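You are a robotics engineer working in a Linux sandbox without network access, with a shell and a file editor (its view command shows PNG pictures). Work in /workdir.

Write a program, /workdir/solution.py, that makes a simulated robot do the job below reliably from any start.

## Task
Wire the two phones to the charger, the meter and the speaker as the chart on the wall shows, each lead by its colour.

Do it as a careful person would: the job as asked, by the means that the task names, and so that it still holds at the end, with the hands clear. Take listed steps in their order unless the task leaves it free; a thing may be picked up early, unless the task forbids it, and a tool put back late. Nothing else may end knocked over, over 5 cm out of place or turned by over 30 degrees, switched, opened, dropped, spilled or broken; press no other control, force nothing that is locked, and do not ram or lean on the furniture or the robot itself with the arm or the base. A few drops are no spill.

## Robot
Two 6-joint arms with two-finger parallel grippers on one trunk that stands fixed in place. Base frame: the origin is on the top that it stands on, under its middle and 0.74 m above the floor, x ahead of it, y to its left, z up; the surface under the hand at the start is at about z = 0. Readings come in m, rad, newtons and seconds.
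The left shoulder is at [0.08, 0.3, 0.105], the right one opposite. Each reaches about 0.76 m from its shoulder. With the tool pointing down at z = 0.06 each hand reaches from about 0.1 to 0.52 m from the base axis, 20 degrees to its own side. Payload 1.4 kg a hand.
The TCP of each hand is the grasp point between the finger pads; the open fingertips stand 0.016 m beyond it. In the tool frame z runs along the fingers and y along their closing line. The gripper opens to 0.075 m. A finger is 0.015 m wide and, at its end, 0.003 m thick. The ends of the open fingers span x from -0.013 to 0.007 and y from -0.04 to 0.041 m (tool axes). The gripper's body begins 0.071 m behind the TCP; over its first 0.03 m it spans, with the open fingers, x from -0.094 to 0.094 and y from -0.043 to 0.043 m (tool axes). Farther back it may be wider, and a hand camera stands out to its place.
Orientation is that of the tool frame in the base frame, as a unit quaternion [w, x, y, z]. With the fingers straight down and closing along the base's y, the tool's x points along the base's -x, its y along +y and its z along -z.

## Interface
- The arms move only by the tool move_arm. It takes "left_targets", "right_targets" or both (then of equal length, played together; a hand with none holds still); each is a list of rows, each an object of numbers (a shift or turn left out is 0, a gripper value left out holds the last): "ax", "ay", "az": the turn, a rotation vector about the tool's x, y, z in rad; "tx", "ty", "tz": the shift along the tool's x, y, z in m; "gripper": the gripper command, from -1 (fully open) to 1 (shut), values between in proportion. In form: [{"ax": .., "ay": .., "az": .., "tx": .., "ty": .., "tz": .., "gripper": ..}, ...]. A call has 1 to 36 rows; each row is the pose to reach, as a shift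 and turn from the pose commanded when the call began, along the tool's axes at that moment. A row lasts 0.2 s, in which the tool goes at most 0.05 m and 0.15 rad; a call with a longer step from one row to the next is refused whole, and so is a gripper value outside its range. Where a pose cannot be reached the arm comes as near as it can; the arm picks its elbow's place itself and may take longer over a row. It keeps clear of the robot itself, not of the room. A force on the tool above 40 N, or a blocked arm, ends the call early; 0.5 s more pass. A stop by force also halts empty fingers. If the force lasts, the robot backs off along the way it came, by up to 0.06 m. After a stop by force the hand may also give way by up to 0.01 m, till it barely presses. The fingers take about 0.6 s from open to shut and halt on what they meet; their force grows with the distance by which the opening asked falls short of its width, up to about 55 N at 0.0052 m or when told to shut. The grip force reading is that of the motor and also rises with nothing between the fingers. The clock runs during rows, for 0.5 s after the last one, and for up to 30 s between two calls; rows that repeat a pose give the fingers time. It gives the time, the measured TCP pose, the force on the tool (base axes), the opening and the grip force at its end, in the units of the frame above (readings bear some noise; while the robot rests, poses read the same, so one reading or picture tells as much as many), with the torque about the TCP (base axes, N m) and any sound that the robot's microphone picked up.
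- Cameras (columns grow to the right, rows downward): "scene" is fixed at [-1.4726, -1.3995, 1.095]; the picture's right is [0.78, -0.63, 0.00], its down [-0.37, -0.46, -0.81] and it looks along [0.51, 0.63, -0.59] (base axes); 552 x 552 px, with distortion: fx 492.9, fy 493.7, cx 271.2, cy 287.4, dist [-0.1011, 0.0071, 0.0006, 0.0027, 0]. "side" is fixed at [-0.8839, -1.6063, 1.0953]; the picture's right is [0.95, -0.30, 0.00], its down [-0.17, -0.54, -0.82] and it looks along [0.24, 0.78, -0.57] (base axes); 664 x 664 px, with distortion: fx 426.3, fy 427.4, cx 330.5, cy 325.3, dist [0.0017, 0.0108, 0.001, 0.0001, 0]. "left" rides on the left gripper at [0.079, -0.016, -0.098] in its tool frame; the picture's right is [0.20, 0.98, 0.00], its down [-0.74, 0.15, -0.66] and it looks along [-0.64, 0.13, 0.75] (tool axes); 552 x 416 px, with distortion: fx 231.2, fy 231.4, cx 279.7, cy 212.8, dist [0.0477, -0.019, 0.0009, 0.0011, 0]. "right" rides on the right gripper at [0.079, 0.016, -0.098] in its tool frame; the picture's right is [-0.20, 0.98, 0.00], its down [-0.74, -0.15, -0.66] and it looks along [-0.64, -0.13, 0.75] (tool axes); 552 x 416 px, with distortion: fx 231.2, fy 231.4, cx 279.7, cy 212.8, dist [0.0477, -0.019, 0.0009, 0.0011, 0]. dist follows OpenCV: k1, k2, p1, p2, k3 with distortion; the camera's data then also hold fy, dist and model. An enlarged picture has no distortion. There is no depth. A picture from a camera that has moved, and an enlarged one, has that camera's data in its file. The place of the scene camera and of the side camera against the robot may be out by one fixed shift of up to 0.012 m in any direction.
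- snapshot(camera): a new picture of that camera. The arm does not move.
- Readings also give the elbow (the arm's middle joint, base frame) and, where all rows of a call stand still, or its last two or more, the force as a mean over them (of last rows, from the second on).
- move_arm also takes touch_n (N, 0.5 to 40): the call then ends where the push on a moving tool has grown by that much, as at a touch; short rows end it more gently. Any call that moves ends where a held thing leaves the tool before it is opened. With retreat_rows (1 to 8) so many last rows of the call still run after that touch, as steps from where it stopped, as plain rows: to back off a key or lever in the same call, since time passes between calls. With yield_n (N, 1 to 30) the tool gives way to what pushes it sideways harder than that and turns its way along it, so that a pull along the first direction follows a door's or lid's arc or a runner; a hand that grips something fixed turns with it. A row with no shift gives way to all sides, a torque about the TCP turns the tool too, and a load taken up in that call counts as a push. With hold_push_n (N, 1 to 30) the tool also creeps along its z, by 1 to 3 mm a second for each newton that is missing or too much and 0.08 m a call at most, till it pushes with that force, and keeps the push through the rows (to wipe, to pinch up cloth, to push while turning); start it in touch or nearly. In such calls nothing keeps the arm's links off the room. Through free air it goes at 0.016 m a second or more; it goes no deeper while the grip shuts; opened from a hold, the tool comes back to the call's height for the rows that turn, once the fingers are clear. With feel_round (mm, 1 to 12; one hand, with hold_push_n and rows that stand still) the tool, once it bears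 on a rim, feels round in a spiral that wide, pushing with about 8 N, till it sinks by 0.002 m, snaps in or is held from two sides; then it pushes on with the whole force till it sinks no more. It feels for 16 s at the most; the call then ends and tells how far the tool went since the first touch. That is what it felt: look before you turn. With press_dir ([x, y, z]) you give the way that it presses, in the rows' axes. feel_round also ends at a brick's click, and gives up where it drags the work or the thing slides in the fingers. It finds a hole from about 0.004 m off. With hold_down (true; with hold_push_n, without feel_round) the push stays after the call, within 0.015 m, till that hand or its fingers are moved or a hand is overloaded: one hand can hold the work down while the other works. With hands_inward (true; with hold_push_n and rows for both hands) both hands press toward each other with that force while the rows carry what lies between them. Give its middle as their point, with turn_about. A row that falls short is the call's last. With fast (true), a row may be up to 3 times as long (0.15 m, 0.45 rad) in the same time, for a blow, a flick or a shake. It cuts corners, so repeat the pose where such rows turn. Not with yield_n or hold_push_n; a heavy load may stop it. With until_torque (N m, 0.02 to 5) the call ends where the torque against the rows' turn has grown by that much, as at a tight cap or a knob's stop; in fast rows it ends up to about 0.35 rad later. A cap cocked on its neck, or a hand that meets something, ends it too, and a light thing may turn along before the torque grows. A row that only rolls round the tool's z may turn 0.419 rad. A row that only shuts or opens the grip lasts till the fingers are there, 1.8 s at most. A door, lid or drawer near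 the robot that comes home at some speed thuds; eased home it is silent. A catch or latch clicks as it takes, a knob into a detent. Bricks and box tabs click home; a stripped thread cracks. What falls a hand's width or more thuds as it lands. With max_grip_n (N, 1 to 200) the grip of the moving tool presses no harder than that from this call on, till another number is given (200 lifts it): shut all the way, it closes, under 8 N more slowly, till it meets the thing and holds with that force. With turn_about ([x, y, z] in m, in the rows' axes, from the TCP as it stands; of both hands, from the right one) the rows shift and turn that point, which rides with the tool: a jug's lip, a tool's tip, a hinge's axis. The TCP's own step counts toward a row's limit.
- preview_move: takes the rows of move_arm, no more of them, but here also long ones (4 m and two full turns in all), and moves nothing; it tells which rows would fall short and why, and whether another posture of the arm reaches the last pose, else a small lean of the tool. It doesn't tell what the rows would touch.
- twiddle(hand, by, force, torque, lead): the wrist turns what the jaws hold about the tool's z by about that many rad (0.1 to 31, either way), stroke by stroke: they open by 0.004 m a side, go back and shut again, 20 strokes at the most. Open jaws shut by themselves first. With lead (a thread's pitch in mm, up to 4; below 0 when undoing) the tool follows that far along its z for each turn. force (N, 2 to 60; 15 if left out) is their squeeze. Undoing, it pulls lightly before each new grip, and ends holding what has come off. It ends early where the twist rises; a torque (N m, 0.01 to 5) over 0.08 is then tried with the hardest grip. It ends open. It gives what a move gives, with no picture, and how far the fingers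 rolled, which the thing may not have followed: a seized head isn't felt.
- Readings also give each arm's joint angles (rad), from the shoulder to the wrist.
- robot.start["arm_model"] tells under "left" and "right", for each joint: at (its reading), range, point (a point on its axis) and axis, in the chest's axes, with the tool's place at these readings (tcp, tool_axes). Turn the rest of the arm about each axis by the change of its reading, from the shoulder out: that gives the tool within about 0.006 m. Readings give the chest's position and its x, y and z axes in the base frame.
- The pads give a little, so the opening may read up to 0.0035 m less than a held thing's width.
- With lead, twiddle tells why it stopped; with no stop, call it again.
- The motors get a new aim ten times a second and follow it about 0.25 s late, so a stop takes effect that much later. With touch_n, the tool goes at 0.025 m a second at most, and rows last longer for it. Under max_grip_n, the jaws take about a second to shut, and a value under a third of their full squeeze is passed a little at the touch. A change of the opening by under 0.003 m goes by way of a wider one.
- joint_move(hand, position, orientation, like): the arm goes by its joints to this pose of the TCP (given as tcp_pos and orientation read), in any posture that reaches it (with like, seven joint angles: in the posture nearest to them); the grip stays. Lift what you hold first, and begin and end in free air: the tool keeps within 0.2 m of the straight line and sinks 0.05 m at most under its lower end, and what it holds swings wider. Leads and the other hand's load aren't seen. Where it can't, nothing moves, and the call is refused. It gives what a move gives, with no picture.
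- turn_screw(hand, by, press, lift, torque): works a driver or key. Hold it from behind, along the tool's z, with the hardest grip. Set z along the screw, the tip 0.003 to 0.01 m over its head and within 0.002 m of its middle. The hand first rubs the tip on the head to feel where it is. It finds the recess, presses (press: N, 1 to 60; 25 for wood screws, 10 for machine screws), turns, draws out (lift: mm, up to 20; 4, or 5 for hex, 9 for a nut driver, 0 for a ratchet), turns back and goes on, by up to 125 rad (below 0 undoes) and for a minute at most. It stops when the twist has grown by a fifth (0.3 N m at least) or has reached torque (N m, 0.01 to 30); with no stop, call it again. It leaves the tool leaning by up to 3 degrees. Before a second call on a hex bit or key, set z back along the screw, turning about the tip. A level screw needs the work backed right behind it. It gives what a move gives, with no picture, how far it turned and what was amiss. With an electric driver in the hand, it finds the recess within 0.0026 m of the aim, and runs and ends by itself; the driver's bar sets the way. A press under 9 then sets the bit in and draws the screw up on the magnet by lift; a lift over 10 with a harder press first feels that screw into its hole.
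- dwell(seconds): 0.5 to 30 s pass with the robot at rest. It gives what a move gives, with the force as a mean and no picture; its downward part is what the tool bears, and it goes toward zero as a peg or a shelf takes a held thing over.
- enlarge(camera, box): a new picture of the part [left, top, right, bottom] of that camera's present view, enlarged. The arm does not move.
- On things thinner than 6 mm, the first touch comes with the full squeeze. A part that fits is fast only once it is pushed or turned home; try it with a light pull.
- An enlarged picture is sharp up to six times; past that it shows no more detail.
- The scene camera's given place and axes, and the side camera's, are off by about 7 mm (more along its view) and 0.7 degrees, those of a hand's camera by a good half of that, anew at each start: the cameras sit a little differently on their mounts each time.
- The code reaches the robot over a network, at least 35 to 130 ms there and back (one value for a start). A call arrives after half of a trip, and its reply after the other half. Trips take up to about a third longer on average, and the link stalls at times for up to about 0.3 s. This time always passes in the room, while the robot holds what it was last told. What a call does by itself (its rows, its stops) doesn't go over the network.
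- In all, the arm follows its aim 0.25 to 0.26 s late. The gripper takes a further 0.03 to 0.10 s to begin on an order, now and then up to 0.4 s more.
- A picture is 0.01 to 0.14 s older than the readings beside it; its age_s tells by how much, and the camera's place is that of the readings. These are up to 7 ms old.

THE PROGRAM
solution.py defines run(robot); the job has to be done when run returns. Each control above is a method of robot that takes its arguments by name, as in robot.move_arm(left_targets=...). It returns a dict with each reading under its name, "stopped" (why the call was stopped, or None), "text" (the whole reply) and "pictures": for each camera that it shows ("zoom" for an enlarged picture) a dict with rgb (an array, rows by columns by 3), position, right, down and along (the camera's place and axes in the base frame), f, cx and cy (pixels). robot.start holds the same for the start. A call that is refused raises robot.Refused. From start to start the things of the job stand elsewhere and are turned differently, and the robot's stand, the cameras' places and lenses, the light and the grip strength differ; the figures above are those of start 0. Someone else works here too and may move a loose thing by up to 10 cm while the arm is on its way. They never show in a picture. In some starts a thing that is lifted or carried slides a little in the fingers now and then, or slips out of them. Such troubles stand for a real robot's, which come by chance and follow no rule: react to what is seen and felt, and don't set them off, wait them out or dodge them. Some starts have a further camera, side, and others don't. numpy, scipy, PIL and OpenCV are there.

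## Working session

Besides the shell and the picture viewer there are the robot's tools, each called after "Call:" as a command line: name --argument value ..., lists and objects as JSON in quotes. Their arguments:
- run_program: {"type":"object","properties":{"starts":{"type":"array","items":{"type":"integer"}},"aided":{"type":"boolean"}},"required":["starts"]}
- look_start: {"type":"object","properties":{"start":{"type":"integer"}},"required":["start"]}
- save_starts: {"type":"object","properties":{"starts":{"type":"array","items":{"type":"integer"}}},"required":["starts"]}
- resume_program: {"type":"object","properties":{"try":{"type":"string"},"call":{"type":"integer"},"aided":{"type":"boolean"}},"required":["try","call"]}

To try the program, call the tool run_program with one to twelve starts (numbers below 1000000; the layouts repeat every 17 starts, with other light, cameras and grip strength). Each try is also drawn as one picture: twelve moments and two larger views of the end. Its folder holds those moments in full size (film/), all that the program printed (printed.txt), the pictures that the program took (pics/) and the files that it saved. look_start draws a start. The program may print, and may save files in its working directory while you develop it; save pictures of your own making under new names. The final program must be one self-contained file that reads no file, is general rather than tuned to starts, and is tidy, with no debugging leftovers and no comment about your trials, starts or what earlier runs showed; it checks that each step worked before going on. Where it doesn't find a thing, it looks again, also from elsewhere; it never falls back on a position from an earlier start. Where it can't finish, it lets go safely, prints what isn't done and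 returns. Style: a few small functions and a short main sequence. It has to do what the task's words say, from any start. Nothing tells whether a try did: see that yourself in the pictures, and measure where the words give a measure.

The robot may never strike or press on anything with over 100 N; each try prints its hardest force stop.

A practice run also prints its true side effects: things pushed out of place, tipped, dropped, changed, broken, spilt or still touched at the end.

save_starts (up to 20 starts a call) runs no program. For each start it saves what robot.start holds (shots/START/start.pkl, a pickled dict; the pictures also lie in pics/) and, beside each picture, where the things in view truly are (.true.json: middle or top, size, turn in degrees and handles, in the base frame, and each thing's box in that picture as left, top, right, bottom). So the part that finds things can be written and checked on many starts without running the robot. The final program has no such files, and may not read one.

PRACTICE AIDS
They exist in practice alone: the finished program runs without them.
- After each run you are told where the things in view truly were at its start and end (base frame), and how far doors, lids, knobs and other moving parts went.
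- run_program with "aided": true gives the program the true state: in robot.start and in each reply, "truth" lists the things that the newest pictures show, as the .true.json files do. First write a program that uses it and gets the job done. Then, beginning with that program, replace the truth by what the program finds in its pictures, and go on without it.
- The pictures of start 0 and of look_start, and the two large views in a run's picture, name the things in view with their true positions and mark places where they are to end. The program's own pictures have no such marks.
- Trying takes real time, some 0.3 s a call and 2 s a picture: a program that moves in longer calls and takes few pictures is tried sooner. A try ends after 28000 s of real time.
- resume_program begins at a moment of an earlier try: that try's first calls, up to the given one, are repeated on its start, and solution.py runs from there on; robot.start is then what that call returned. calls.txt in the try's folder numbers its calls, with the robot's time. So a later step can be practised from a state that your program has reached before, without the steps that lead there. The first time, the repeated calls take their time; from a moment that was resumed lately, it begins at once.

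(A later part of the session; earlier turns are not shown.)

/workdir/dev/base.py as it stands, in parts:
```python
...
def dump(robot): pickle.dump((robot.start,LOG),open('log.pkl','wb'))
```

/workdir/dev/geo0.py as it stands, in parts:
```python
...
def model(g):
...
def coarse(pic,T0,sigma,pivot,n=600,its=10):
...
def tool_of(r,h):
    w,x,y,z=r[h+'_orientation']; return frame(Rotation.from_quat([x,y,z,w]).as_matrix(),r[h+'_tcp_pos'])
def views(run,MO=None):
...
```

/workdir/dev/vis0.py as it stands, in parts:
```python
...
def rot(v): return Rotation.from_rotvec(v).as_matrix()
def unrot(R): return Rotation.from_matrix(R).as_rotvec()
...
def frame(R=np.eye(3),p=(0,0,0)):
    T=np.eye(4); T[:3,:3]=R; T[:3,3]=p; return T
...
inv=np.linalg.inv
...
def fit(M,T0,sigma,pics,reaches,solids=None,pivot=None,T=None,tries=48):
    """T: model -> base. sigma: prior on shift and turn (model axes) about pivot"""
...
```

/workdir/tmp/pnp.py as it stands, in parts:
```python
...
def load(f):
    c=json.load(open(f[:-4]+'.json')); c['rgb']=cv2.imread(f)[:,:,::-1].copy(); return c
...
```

View /workdir/tmp/a.png

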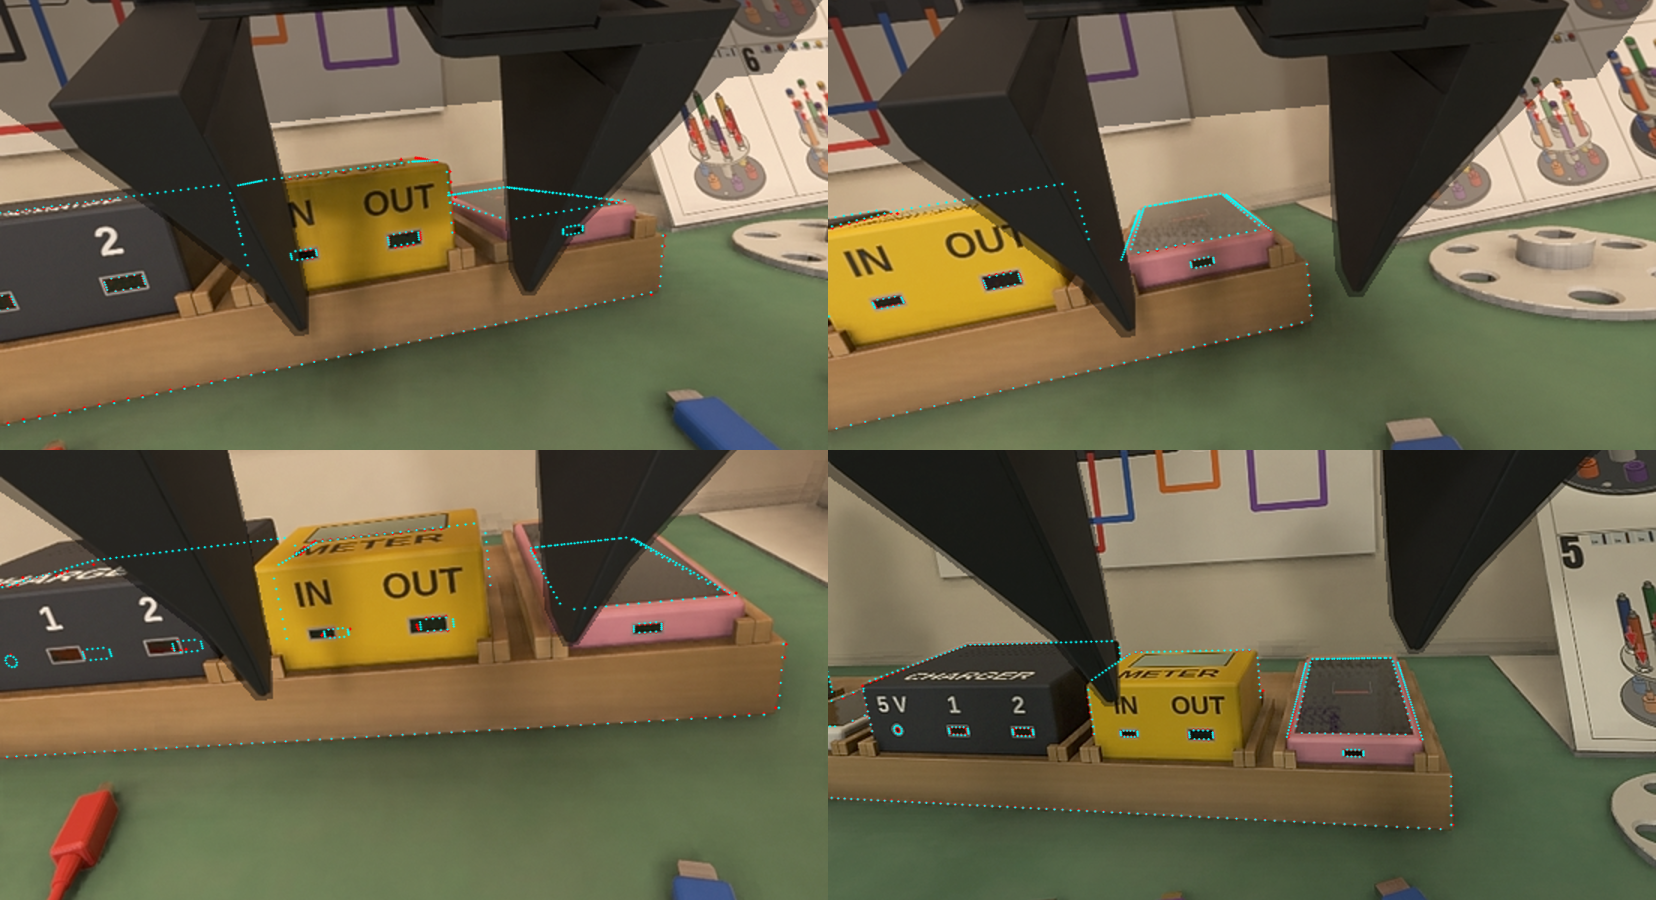

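```bash
cd /workdir
cat > dev/t4.py <<'E'
from geo0 import *
import pickle,sys
sys.path.insert(0,'tmp'); from kin import Kin
g,MO=pickle.load(open('tmp/g.pkl','rb')); M,S=model(g); M=M[M[:,13]!=14]; OUT={}
for run,s in (('runs/007_start0',0),('runs/007_start6',6)):
    st,V=views(run,MO[s]); T0=frame(p=[.464,0,0] if s==0 else [.414,.1,0])
    for h in('left','right'):
        vs=[v for v in V if v[0]==h][4:]; o=[]; Tl=None
        for i,(_,r,pics) in enumerate(vs):
            piv=np.array(r[h+'_tcp_pos'])-T0[:3,3]; best=None
            for k in range(3):
                if Tl is None or k==1: T,sc=coarse(pics[0],T0,[.008]*3+[.05]*3,piv)
                else: T=Tl
                T,found,res,C=fit(M,T0,[.02]*3+[.1]*3,pics,[.008,.005,.003,.002,.001],S,piv,T)
                e=np.concatenate(res); ww=np.concatenate([q[3] for q in found]); q=np.mean((abs(e)<1)*(ww>0))
                if best is None or q>best[0]: best=(q,T)
                if q>.75: break
            q,T=best
            if q>.7: Tl=T
            o.append((r,T0@inv(T)@tool_of(r,h),q))
        OUT[s,h]=(st['arm_model'],st['chest position'],o)
pickle.dump(OUT,open('tmp/poses.pkl','wb'))
E
python3 dev/t4.py; cat > dev/t5.py <<'E'
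from geo0 import *
import pickle,sys
from scipy.optimize import least_squares
sys.path.insert(0,'tmp'); from kin import Kin
np.set_printoptions(suppress=True,linewidth=200,precision=2)
OUT=pickle.load(open('tmp/poses.pkl','rb'))
for (s,h),(am,c,o) in OUT.items():
    K=Kin({'arm_model':am,'chest position':c},h); print('==',s,h,[round(float(x[2]),2) for x in o[:15]])
    D=[x for x in o[:15] if x[2]>.6]
    def res(x,use):
        out=[]
        for r,Tt,q in D:
            qq=np.array(r[h+'_joint angles'])[[0,1,3,4,5,6]]; p,R,J,P=K.fk(qq); T=tool_of(r,h)
            tau=-(np.cross(K.fk(qq)[2][3:].T,(p+R@[0,0,-.1])-P))[:,2]
            dq=x[:6]+use*x[12:18]*tau; p2,R2,_,_=K.fk(qq+dq)
            E=frame(R2,p2)@inv(frame(R,p))@T@frame(rot(x[9:12]),x[6:9])
            out.append(np.r_[(Tt[:3,3]-E[:3,3])*1000,np.degrees(unrot(Tt[:3,:3]@E[:3,:3].T))*3])
        return np.r_[np.ravel(out),x/([.05]*6+[.003]*3+[.01]*3+[.2]*6)*.5]
    for use in (0,1):
        z=least_squares(res,np.zeros(18),args=(use,),loss='soft_l1',x_scale=.01); e=z.fun[:-18].reshape(-1,6)/[1,1,1,3,3,3]
        print('dq',np.degrees(z.x[:6]),'m',z.x[6:9]*1000,np.degrees(z.x[9:12]),'k',z.x[12:]*57,'rms',e.std(0))
    if (s,h) in((0,'left'),(6,'right')):
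      r0,T0,_=o[14]
      for r,T,q in o[15:]:
        print((np.array(r[h+'_tcp_pos'])-r0[h+'_tcp_pos'])*1000,np.round((T[:3,3]-T0[:3,3])*1000,1),np.degrees(unrot(T[:3,:3]@T0[:3,:3].T)),((np.array(r[h+'_joint angles'])-r0[h+'_joint angles'])[[0,1,3,4,5,6]]*1000).round().astype(int))
E
python3 dev/t5.py
```

```text
== 0 left [0.91, 0.93, 0.94, 0.92, 0.92, 0.88, 0.94, 0.8, 0.92, 0.91, 0.91, 0.89, 0.92, 0.88, 0.92]
dq [ 0.76 -1.19  1.98 -2.41  0.75  0.5 ] m [ 1.99 -0.63 -3.06] [ 0.05 -0.54 -0.01] k [0. 0. 0. 0. 0. 0.] rms [0.6  0.87 1.31 0.24 0.06 0.17]
dq [ 0.86 -2.86  3.8  -2.43  0.86  0.55] m [ 2.41 -0.69 -0.98] [-0.01 -0.36 -0.01] k [-0.    4.12 -6.95 13.28 -1.74 -0.07] rms [0.56 0.86 0.75 0.18 0.1  0.18]
[ 0.3  0.5 -0.1] [ 0.4  0.4 -0.1] [ 0.02  0.   -0.02] [-2  0  0  0  0 -2]
[ 0.8  2.1 -0.8] [ 0.7  1.8 -0.8] [0.14 0.02 0.  ] [-6  0  4 -3  0 -5]
[ 0.6  3.2 -1.8] [ 0.8  2.9 -1.9] [0.25 0.15 0.02] [-7  0  7 -5  0 -7]
[ 0.5  4.4 -2.2] [ 0.7  4.4 -2.4] [0.26 0.27 0.03] [-9 -2 10 -5  0 -9]
[ 0.3  4.  -2.1] [ 0.7  4.4 -2.4] [ 0.28  0.27 -0.04] [-9 -2 10 -5  0 -9]
[ 1.1  2.4 -0.4] [ 1.8  3.4 -0.6] [ 0.06 -0.    0.02] [-7 -2  4 -3  0 -7]
[0.5 1.6 0.1] [1.5 3.1 0. ] [0.01 0.01 0.2 ] [-4 -2  2 -1  0 -5]
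[1.3 0.  0.2] [2.1 1.5 0.2] [-0.11  0.01  0.19] [-2  2 -3 -1  0 -4]
[ 0.3 -1.9  0.4] [ 1.2 -0.5  0.5] [-0.07  0.03  0.03] [ 1  4 -5  0  0  2]
[ 0.4 -3.4  0.2] [ 1.2 -1.9  0.1] [-0.1   0.01  0.05] [  5   7 -10   2   0   3]
[ 0.6 -3.1  0.3] [ 1.1 -1.9  0.2] [-0.1   0.01  0.  ] [  5   7 -10   2   0   3]
[ 0.3 -1.6 -1.3] [ 0.6 -1.3 -1.5] [-0.11  0.04  0.01] [ 1  7 -5  0  0  2]
[ 0.8 -0.7 -1.3] [ 1.  -0.9 -1.2] [-0.    0.16 -0.05] [ 0  7 -5  0  0  0]
[ 2.4 -1.4  0.7] [ 2.2 -1.7  0.6] [-0.12 -0.12 -0.07] [  0   9 -14   2   0   0]
[ 4.2 -0.6  0.4] [ 3.9 -0.5  0.5] [ 0.03 -0.02  0.01] [ -6  14 -21   4   0  -4]
[ 5.9 -1.7  0. ] [ 5.8 -1.9  0.2] [ 0.   -0.14  0.12] [ -6  21 -30   6   0  -5]
[ 5.6 -2.  -0.1] [ 5.8 -1.9  0.1] [ 0.04 -0.13  0.04] [ -4  21 -30   6   0  -4]
[ 3.9 -1.2 -2.1] [ 4.5 -0.4 -2.3] [ 0.17  0.16 -0.02] [ -4  21 -21   4   0  -4]
[ 2.5 -1.3 -1.8] [ 3.3 -0.1 -2. ] [ 0.21  0.17 -0.04] [ -2  16 -16   4   0  -4]
[ 1.8 -1.  -2.7] [ 2.8  0.4 -2.9] [0.31 0.42 0.02] [ -2  16 -12   2   0  -4]
[-0.2 -0.7 -2.2] [ 0.7  0.8 -2.5] [0.16 0.42 0.11] [ 1  7 -3  2  0  0]
[-1.9 -0.9 -1.7] [-0.8  0.6 -2. ] [0.15 0.42 0.1 ] [3 4 2 2 0 2]
[-1.5 -0.7 -1.7] [-0.7  0.5 -2. ] [0.15 0.39 0.06] [1 4 2 0 0 2]
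[-0.2 -1.2 -0.1] [ 0.4 -0.2 -0. ] [-0.13  0.15  0.1 ] [ 1  4 -5  4  0  2]
[-0.2 -1.   0. ] [ 0.4 -0.2  0. ] [-0.01  0.17  0.1 ] [ 1  4 -5  4  0  2]
[-0.6 -0.2  0.7] [-0.2  0.3  0.5] [0.12 0.38 0.1 ] [ 1  4 -9 11  0  2]
[-0.4 -0.4  2.4] [ 0.  -0.1  2.3] [0.12 0.26 0.09] [  0   4 -16  16   0   2]
[-0.4 -0.6  3.9] [-0.1 -0.   3.6] [0.   0.26 0.09] [  1   4 -23  23   0   2]
[ 0.3 -0.7  4.2] [ 0.7 -0.   3.8] [0.02 0.17 0.11] [  0   4 -21  21   0   2]
[-0.3 -0.9  2.5] [ 0.1 -0.2  2.7] [-0.    0.15  0.09] [  1   4 -16  14   0   2]
[ 0.1 -1.1  2. ] [ 0.5 -0.5  2.1] [0.01 0.15 0.1 ] [  1   4 -14  11   0   2]
[ 0.3 -1.6  0.3] [ 0.8 -1.   0.4] [-0.1   0.02  0.07] [ 1  4 -7  2  0  2]
[ 0.6 -1.7 -0.1] [ 1.  -1.1  0. ] [-0.12 -0.1   0.04] [ 1  4 -5  0  0  2]
[-0.1 -1.1 -2.6] [ 0.2 -0.8 -2.7] [-0.01  0.04  0.05] [  1   4   5 -10   0   2]
[-0.2 -2.  -1.6] [ 0.6 -0.8 -1.7] [-0.13 -0.06  0.13] [ 3  4  2 -7  0  2]
[ 0.2 -1.3 -1.4] [ 0.7 -0.5 -1.3] [-0.02  0.04  0.09] [ 1  5 -2 -3  0  2]
== 0 right [0.79, 0.83, 0.87, 0.63, 0.84, 0.79, 0.76, 0.79, 0.78, 0.76, 0.8, 0.75, 0.74, 0.73, 0.84]
dq [-1.6   1.46 -0.79  3.15 -1.57  0.51] m [-3.36  1.78  4.29] [-0.25 -0.4  -0.03] k [0. 0. 0. 0. 0. 0.] rms [0.89 2.08 1.87 0.2  0.09 0.13]
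dq [-1.73  2.7  -6.46  3.71 -1.99  0.38] m [-3.    1.24  4.8 ] [ 0.05 -0.69 -0.02] k [ 0.   -3.61 18.98 -8.82 -0.13  0.15] rms [0.52 1.99 0.56 0.24 0.13 0.11]
== 6 left [0.93, 0.91, 0.88, 0.84, 0.86, 0.8, 0.87, 0.9, 0.83, 0.9, 0.92, 0.78, 0.89, 0.84, 0.86]
dq [0.03 0.36 0.48 0.26 1.38 1.59] m [-1.03 -1.62 -2.02] [ 0.45 -0.81  0.03] k [0. 0. 0. 0. 0. 0.] rms [0.56 1.15 1.05 0.2  0.09 0.14]
dq [ 0.15 -0.02 -1.69  0.69  1.38  1.66] m [-0.56 -1.13 -0.04] [ 0.35 -0.74  0.01] k [-0.    0.94  6.75 -1.85  5.03 -0.54] rms [0.43 1.17 0.88 0.18 0.1  0.14]
== 6 right [0.81, 0.82, 0.81, 0.79, 0.87, 0.78, 0.87, 0.84, 0.83, 0.81, 0.79, 0.76, 0.84, 0.86, 0.81]
dq [ 1.14 -0.93  2.05 -2.47  1.57 -1.79] m [-0.2   0.77 -3.53] [ 0.65 -0.54 -0.09] k [0. 0. 0. 0. 0. 0.] rms [0.53 0.67 0.49 0.21 0.05 0.14]
dq [ 1.27 -1.65  1.8  -2.36  1.58 -1.71] m [-0.15  0.53 -1.76] [ 0.75 -0.48 -0.09] k [ 0.    1.7   0.5   7.2   0.55 -0.36] rms [0.47 0.66 0.46 0.18 0.08 0.14]
[0.6 1.7 0.8] [1.1 1.5 0.6] [ 0.1  -0.14 -0.07] [ 2  3 -8  2  0  1]
[1.  2.4 0.2] [1.6 2.3 0.1] [ 0.07  0.01 -0.11] [  4   6 -10   2   0   3]
[0.  3.8 0.4] [0.4 3.8 0.3] [ 0.11  0.01 -0.01] [  7   8 -13   6   0   6]
[0.8 5.7 0.3] [1.1 5.4 0. ] [ 0.22  0.03 -0.05] [  9  13 -22   7   0  10]
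[1.  5.2 0.4] [1.1 5.4 0.1] [ 0.14  0.03 -0.13] [  7  13 -20   7   0   8]
[1.4 4.6 0.5] [0.9 5.4 0.3] [ 0.11  0.03 -0.06] [  7  13 -20   7   0   8]
[ 0.8  3.  -0.8] [ 0.2  4.  -1. ] [-0.11  0.25 -0.  ] [  4  12 -15   7   0   6]
[ 0.6  1.3 -1. ] [-0.2  2.3 -1.4] [-0.23  0.26 -0.04] [  2  10 -10   6   0   3]
[ 1.5  0.  -1.5] [ 1.1  1.1 -1.8] [-0.23  0.25 -0.05] [-1 10 -8  4  0  0]
[ 1.  -2.2 -1.5] [ 0.4 -1.1 -1.8] [-0.38  0.22  0.03] [-7  3  0  2  0 -4]
[ 0.5 -1.5 -1.4] [ 0.4 -1.1 -1.7] [-0.28  0.23  0.07] [-3  3  0  2  0 -4]
[ 0.8 -0.7 -0.8] [ 0.8 -0.6 -0.9] [-0.26  0.1   0.03] [-3  3 -3  2  0 -4]
[ 1.9 -0.1  0.7] [1.9 0.2 0.5] [-0.02 -0.11  0.01] [-3  3 -8  2  0 -4]
[ 3.1 -0.3  0. ] [ 2.5  0.7 -0.2] [-0.12 -0.02 -0.06] [ -5   8 -12   2   0  -4]
[5.4 0.9 0.4] [4.9 2.1 0.2] [-0.   -0.26 -0.01] [ -7  15 -22   4   0  -6]
[7.5 0.9 1.1] [6.8 1.9 1.1] [-0.03 -0.29 -0.02] [-10  20 -31   4   0  -9]
[7.  1.2 0.6] [6.9 1.6 0.5] [-0.05 -0.32 -0.01] [ -8  19 -29   4   0  -9]
[ 5.2  0.4 -0.7] [ 5.4  0.4 -0.7] [-0.18  0.1  -0.12] [ -7  17 -22   6   0  -7]
[ 2.8 -0.5 -0.9] [ 3.3 -0.7 -1.1] [-0.29  0.21 -0.14] [ -5  10 -13   6   0  -6]
[ 1.6 -0.3 -0.3] [ 1.8 -0.4 -0.5] [-0.28  0.11 -0.13] [ -3   6 -10   6   0  -4]
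[-0.1 -0.4 -0.6] [ 0.3 -0.6 -0.9] [-0.31  0.23 -0.05] [-1  3 -5  6  0 -2]
[-1.8  0.2 -0.9] [-1.4  0.1 -1.3] [-0.28  0.35 -0.03] [4 0 0 6 0 3]
[-1.7  0.  -0.8] [-1.5  0.1 -1.2] [-0.28  0.33 -0.  ] [2 0 0 6 0 3]
[-0.5 -0.4 -0.4] [-0.7  0.3 -0.4] [-0.11  0.21 -0.07] [ 0  1 -1  6  0  1]
[0.  0.6 1.7] [-0.3  1.2  1.5] [ 0.03  0.01 -0.06] [ 0  1 -8  9  0  1]
[0.7 0.9 3.4] [0.2 1.5 3.2] [ 0.13  0.01 -0.02] [  0   1 -17  14   0   1]
[0.2 0.9 3.8] [-0.2  1.3  3.6] [ 0.01  0.01 -0.09] [  0   1 -17  18   0   1]
[1.2 0.9 6.1] [0.3 2.2 5.8] [0.11 0.02 0.06] [  0   1 -27  25   0   1]
[1.5 1.1 6. ] [0.9 2.1 5.9] [ 0.14 -0.1   0.03] [  0   1 -26  23   0   1]
[1.  0.9 4.4] [0.4 1.9 4.2] [ 0.13 -0.    0.03] [  0   1 -20  20   0   1]
[1.3 0.8 3.9] [0.4 2.  3.7] [ 0.14 -0.12  0.04] [ -1   1 -17  14   0   0]
[1.4 0.6 2.5] [0.8 1.9 2.4] [ 0.16 -0.11  0.07] [ -1   1 -13   9   0   0]
[1.1 1.  1.7] [0.8 1.9 1.7] [ 0.13 -0.1   0.01] [  0   1 -10   4   0   1]
[1.5 0.8 0.1] [ 1.1  2.  -0. ] [ 0.12 -0.25 -0.  ] [-1  1 -3 -3  0  0]
[1.1 0.9 0.1] [ 1.   1.8 -0.1] [ 0.11 -0.09 -0.05] [ 0  1 -3 -1  0  0]
[0.4 0.6 0.6] [-0.1  1.2  0.5] [0.09 0.   0.07] [ 0  1 -5  2  0  1]
```

```bash
cd /workdir && ls . dev tmp runs && cat dev/base.py
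```

```text
.:
dev
pics
runs
shots
solution.py
start0
tmp

dev:
base.py
e1.py
e2.py
e3.py
e4.py
geo0.py
t1.py
t2.py
t3.py
t4.py
t5.py
vis0.py

runs:
002_start0
003_start0
004_start0
005_start1
005_start10
005_start11
005_start12
005_start15
005_start2
005_start6
005_start7
006_start0
007_start0
007_start6

tmp:
a.png
col.py
col2.py
crop.py
g.pkl
kin.py
list.py
m0.png
m1.png
m2.png
mm.py
mont.py
pnp.py
poses.pkl
import numpy as np, time, pickle, cv2
from scipy.spatial.transform import Rotation as Rot
DOWN=np.diag([-1.,1,-1])
def rot(v): return Rot.from_rotvec(v).as_matrix()
def logr(R): return Rot.from_matrix(R).as_rotvec()
def tool(yaw=0,tilt=0):
    return rot([0,0,np.radians(yaw)])@rot([0,-np.radians(tilt),0])@DOWN
def quat(R):
    x,y,z,w=Rot.from_matrix(R).as_quat(); return [w,x,y,z]
LOG=[]
class Arm:
    def __init__(s,robot,hand):
        s.robot=robot; s.h=hand; s.r=robot.start
    def pose(s):
        w,x,y,z=s.r[s.h+'_orientation']
        return np.array(s.r[s.h+'_tcp_pos']),Rot.from_quat([x,y,z,w]).as_matrix()
    def rows(s,rows,**k):
        s.r=s.robot.move_arm(**{s.h+'_targets':[dict(zip(('tx','ty','tz','ax','ay','az','gripper'),map(float,r))) for r in rows]},**k)
        LOG.append(('rows',s.h,rows,k,s.r))
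        for l in s.r['text'].split('\n'):
            if ':' not in l or not l.split(':')[0].startswith(('left_','right_','chest','clock','left joints','right joints')): print('  !',l)
        return s.r
    def go(s,p,R,step=0.03,**k):
        p0,R0=s.pose(); d=np.r_[R0.T@(np.array(p)-p0),logr(R0.T@R)]
        n=int(max(1,np.ceil(np.linalg.norm(d[:3])/step),np.ceil(np.linalg.norm(d[3:])/0.12)))
        return s.rows([d*(i+1)/n for i in range(n)]+[d],**k)
    def jm(s,p,R):
        s.r=s.robot.joint_move(hand=s.h,position=list(map(float,p)),orientation=quat(R)); LOG.append(('jm',s.h,p,R,s.r)); return s.r
    def say(s,tag=''):
        p,R=s.pose(); r=s.r
        print(tag,'t=%.1f'%r['clock'],np.round(p*1000,1),'q',np.round(r[s.h+'_joint angles'],3)[[0,1,3,4,5,6]],'F',r[s.h+'_ft_force'],'w',r[s.h+'_width'],r['stopped'])
    def snap(s):
        r=s.robot.snapshot(camera=s.h); LOG.append(('pic',s.h,r,s.r)); return r['pictures'][s.h]
    def zoom(s,box,cam=None):
        r=s.robot.enlarge(camera=cam or s.h,box=[int(b) for b in box]); LOG.append(('pic',cam or s.h,r,s.r)); return r['pictures']['zoom']
def dump(robot): pickle.dump((robot.start,LOG),open('log.pkl','wb'))
```

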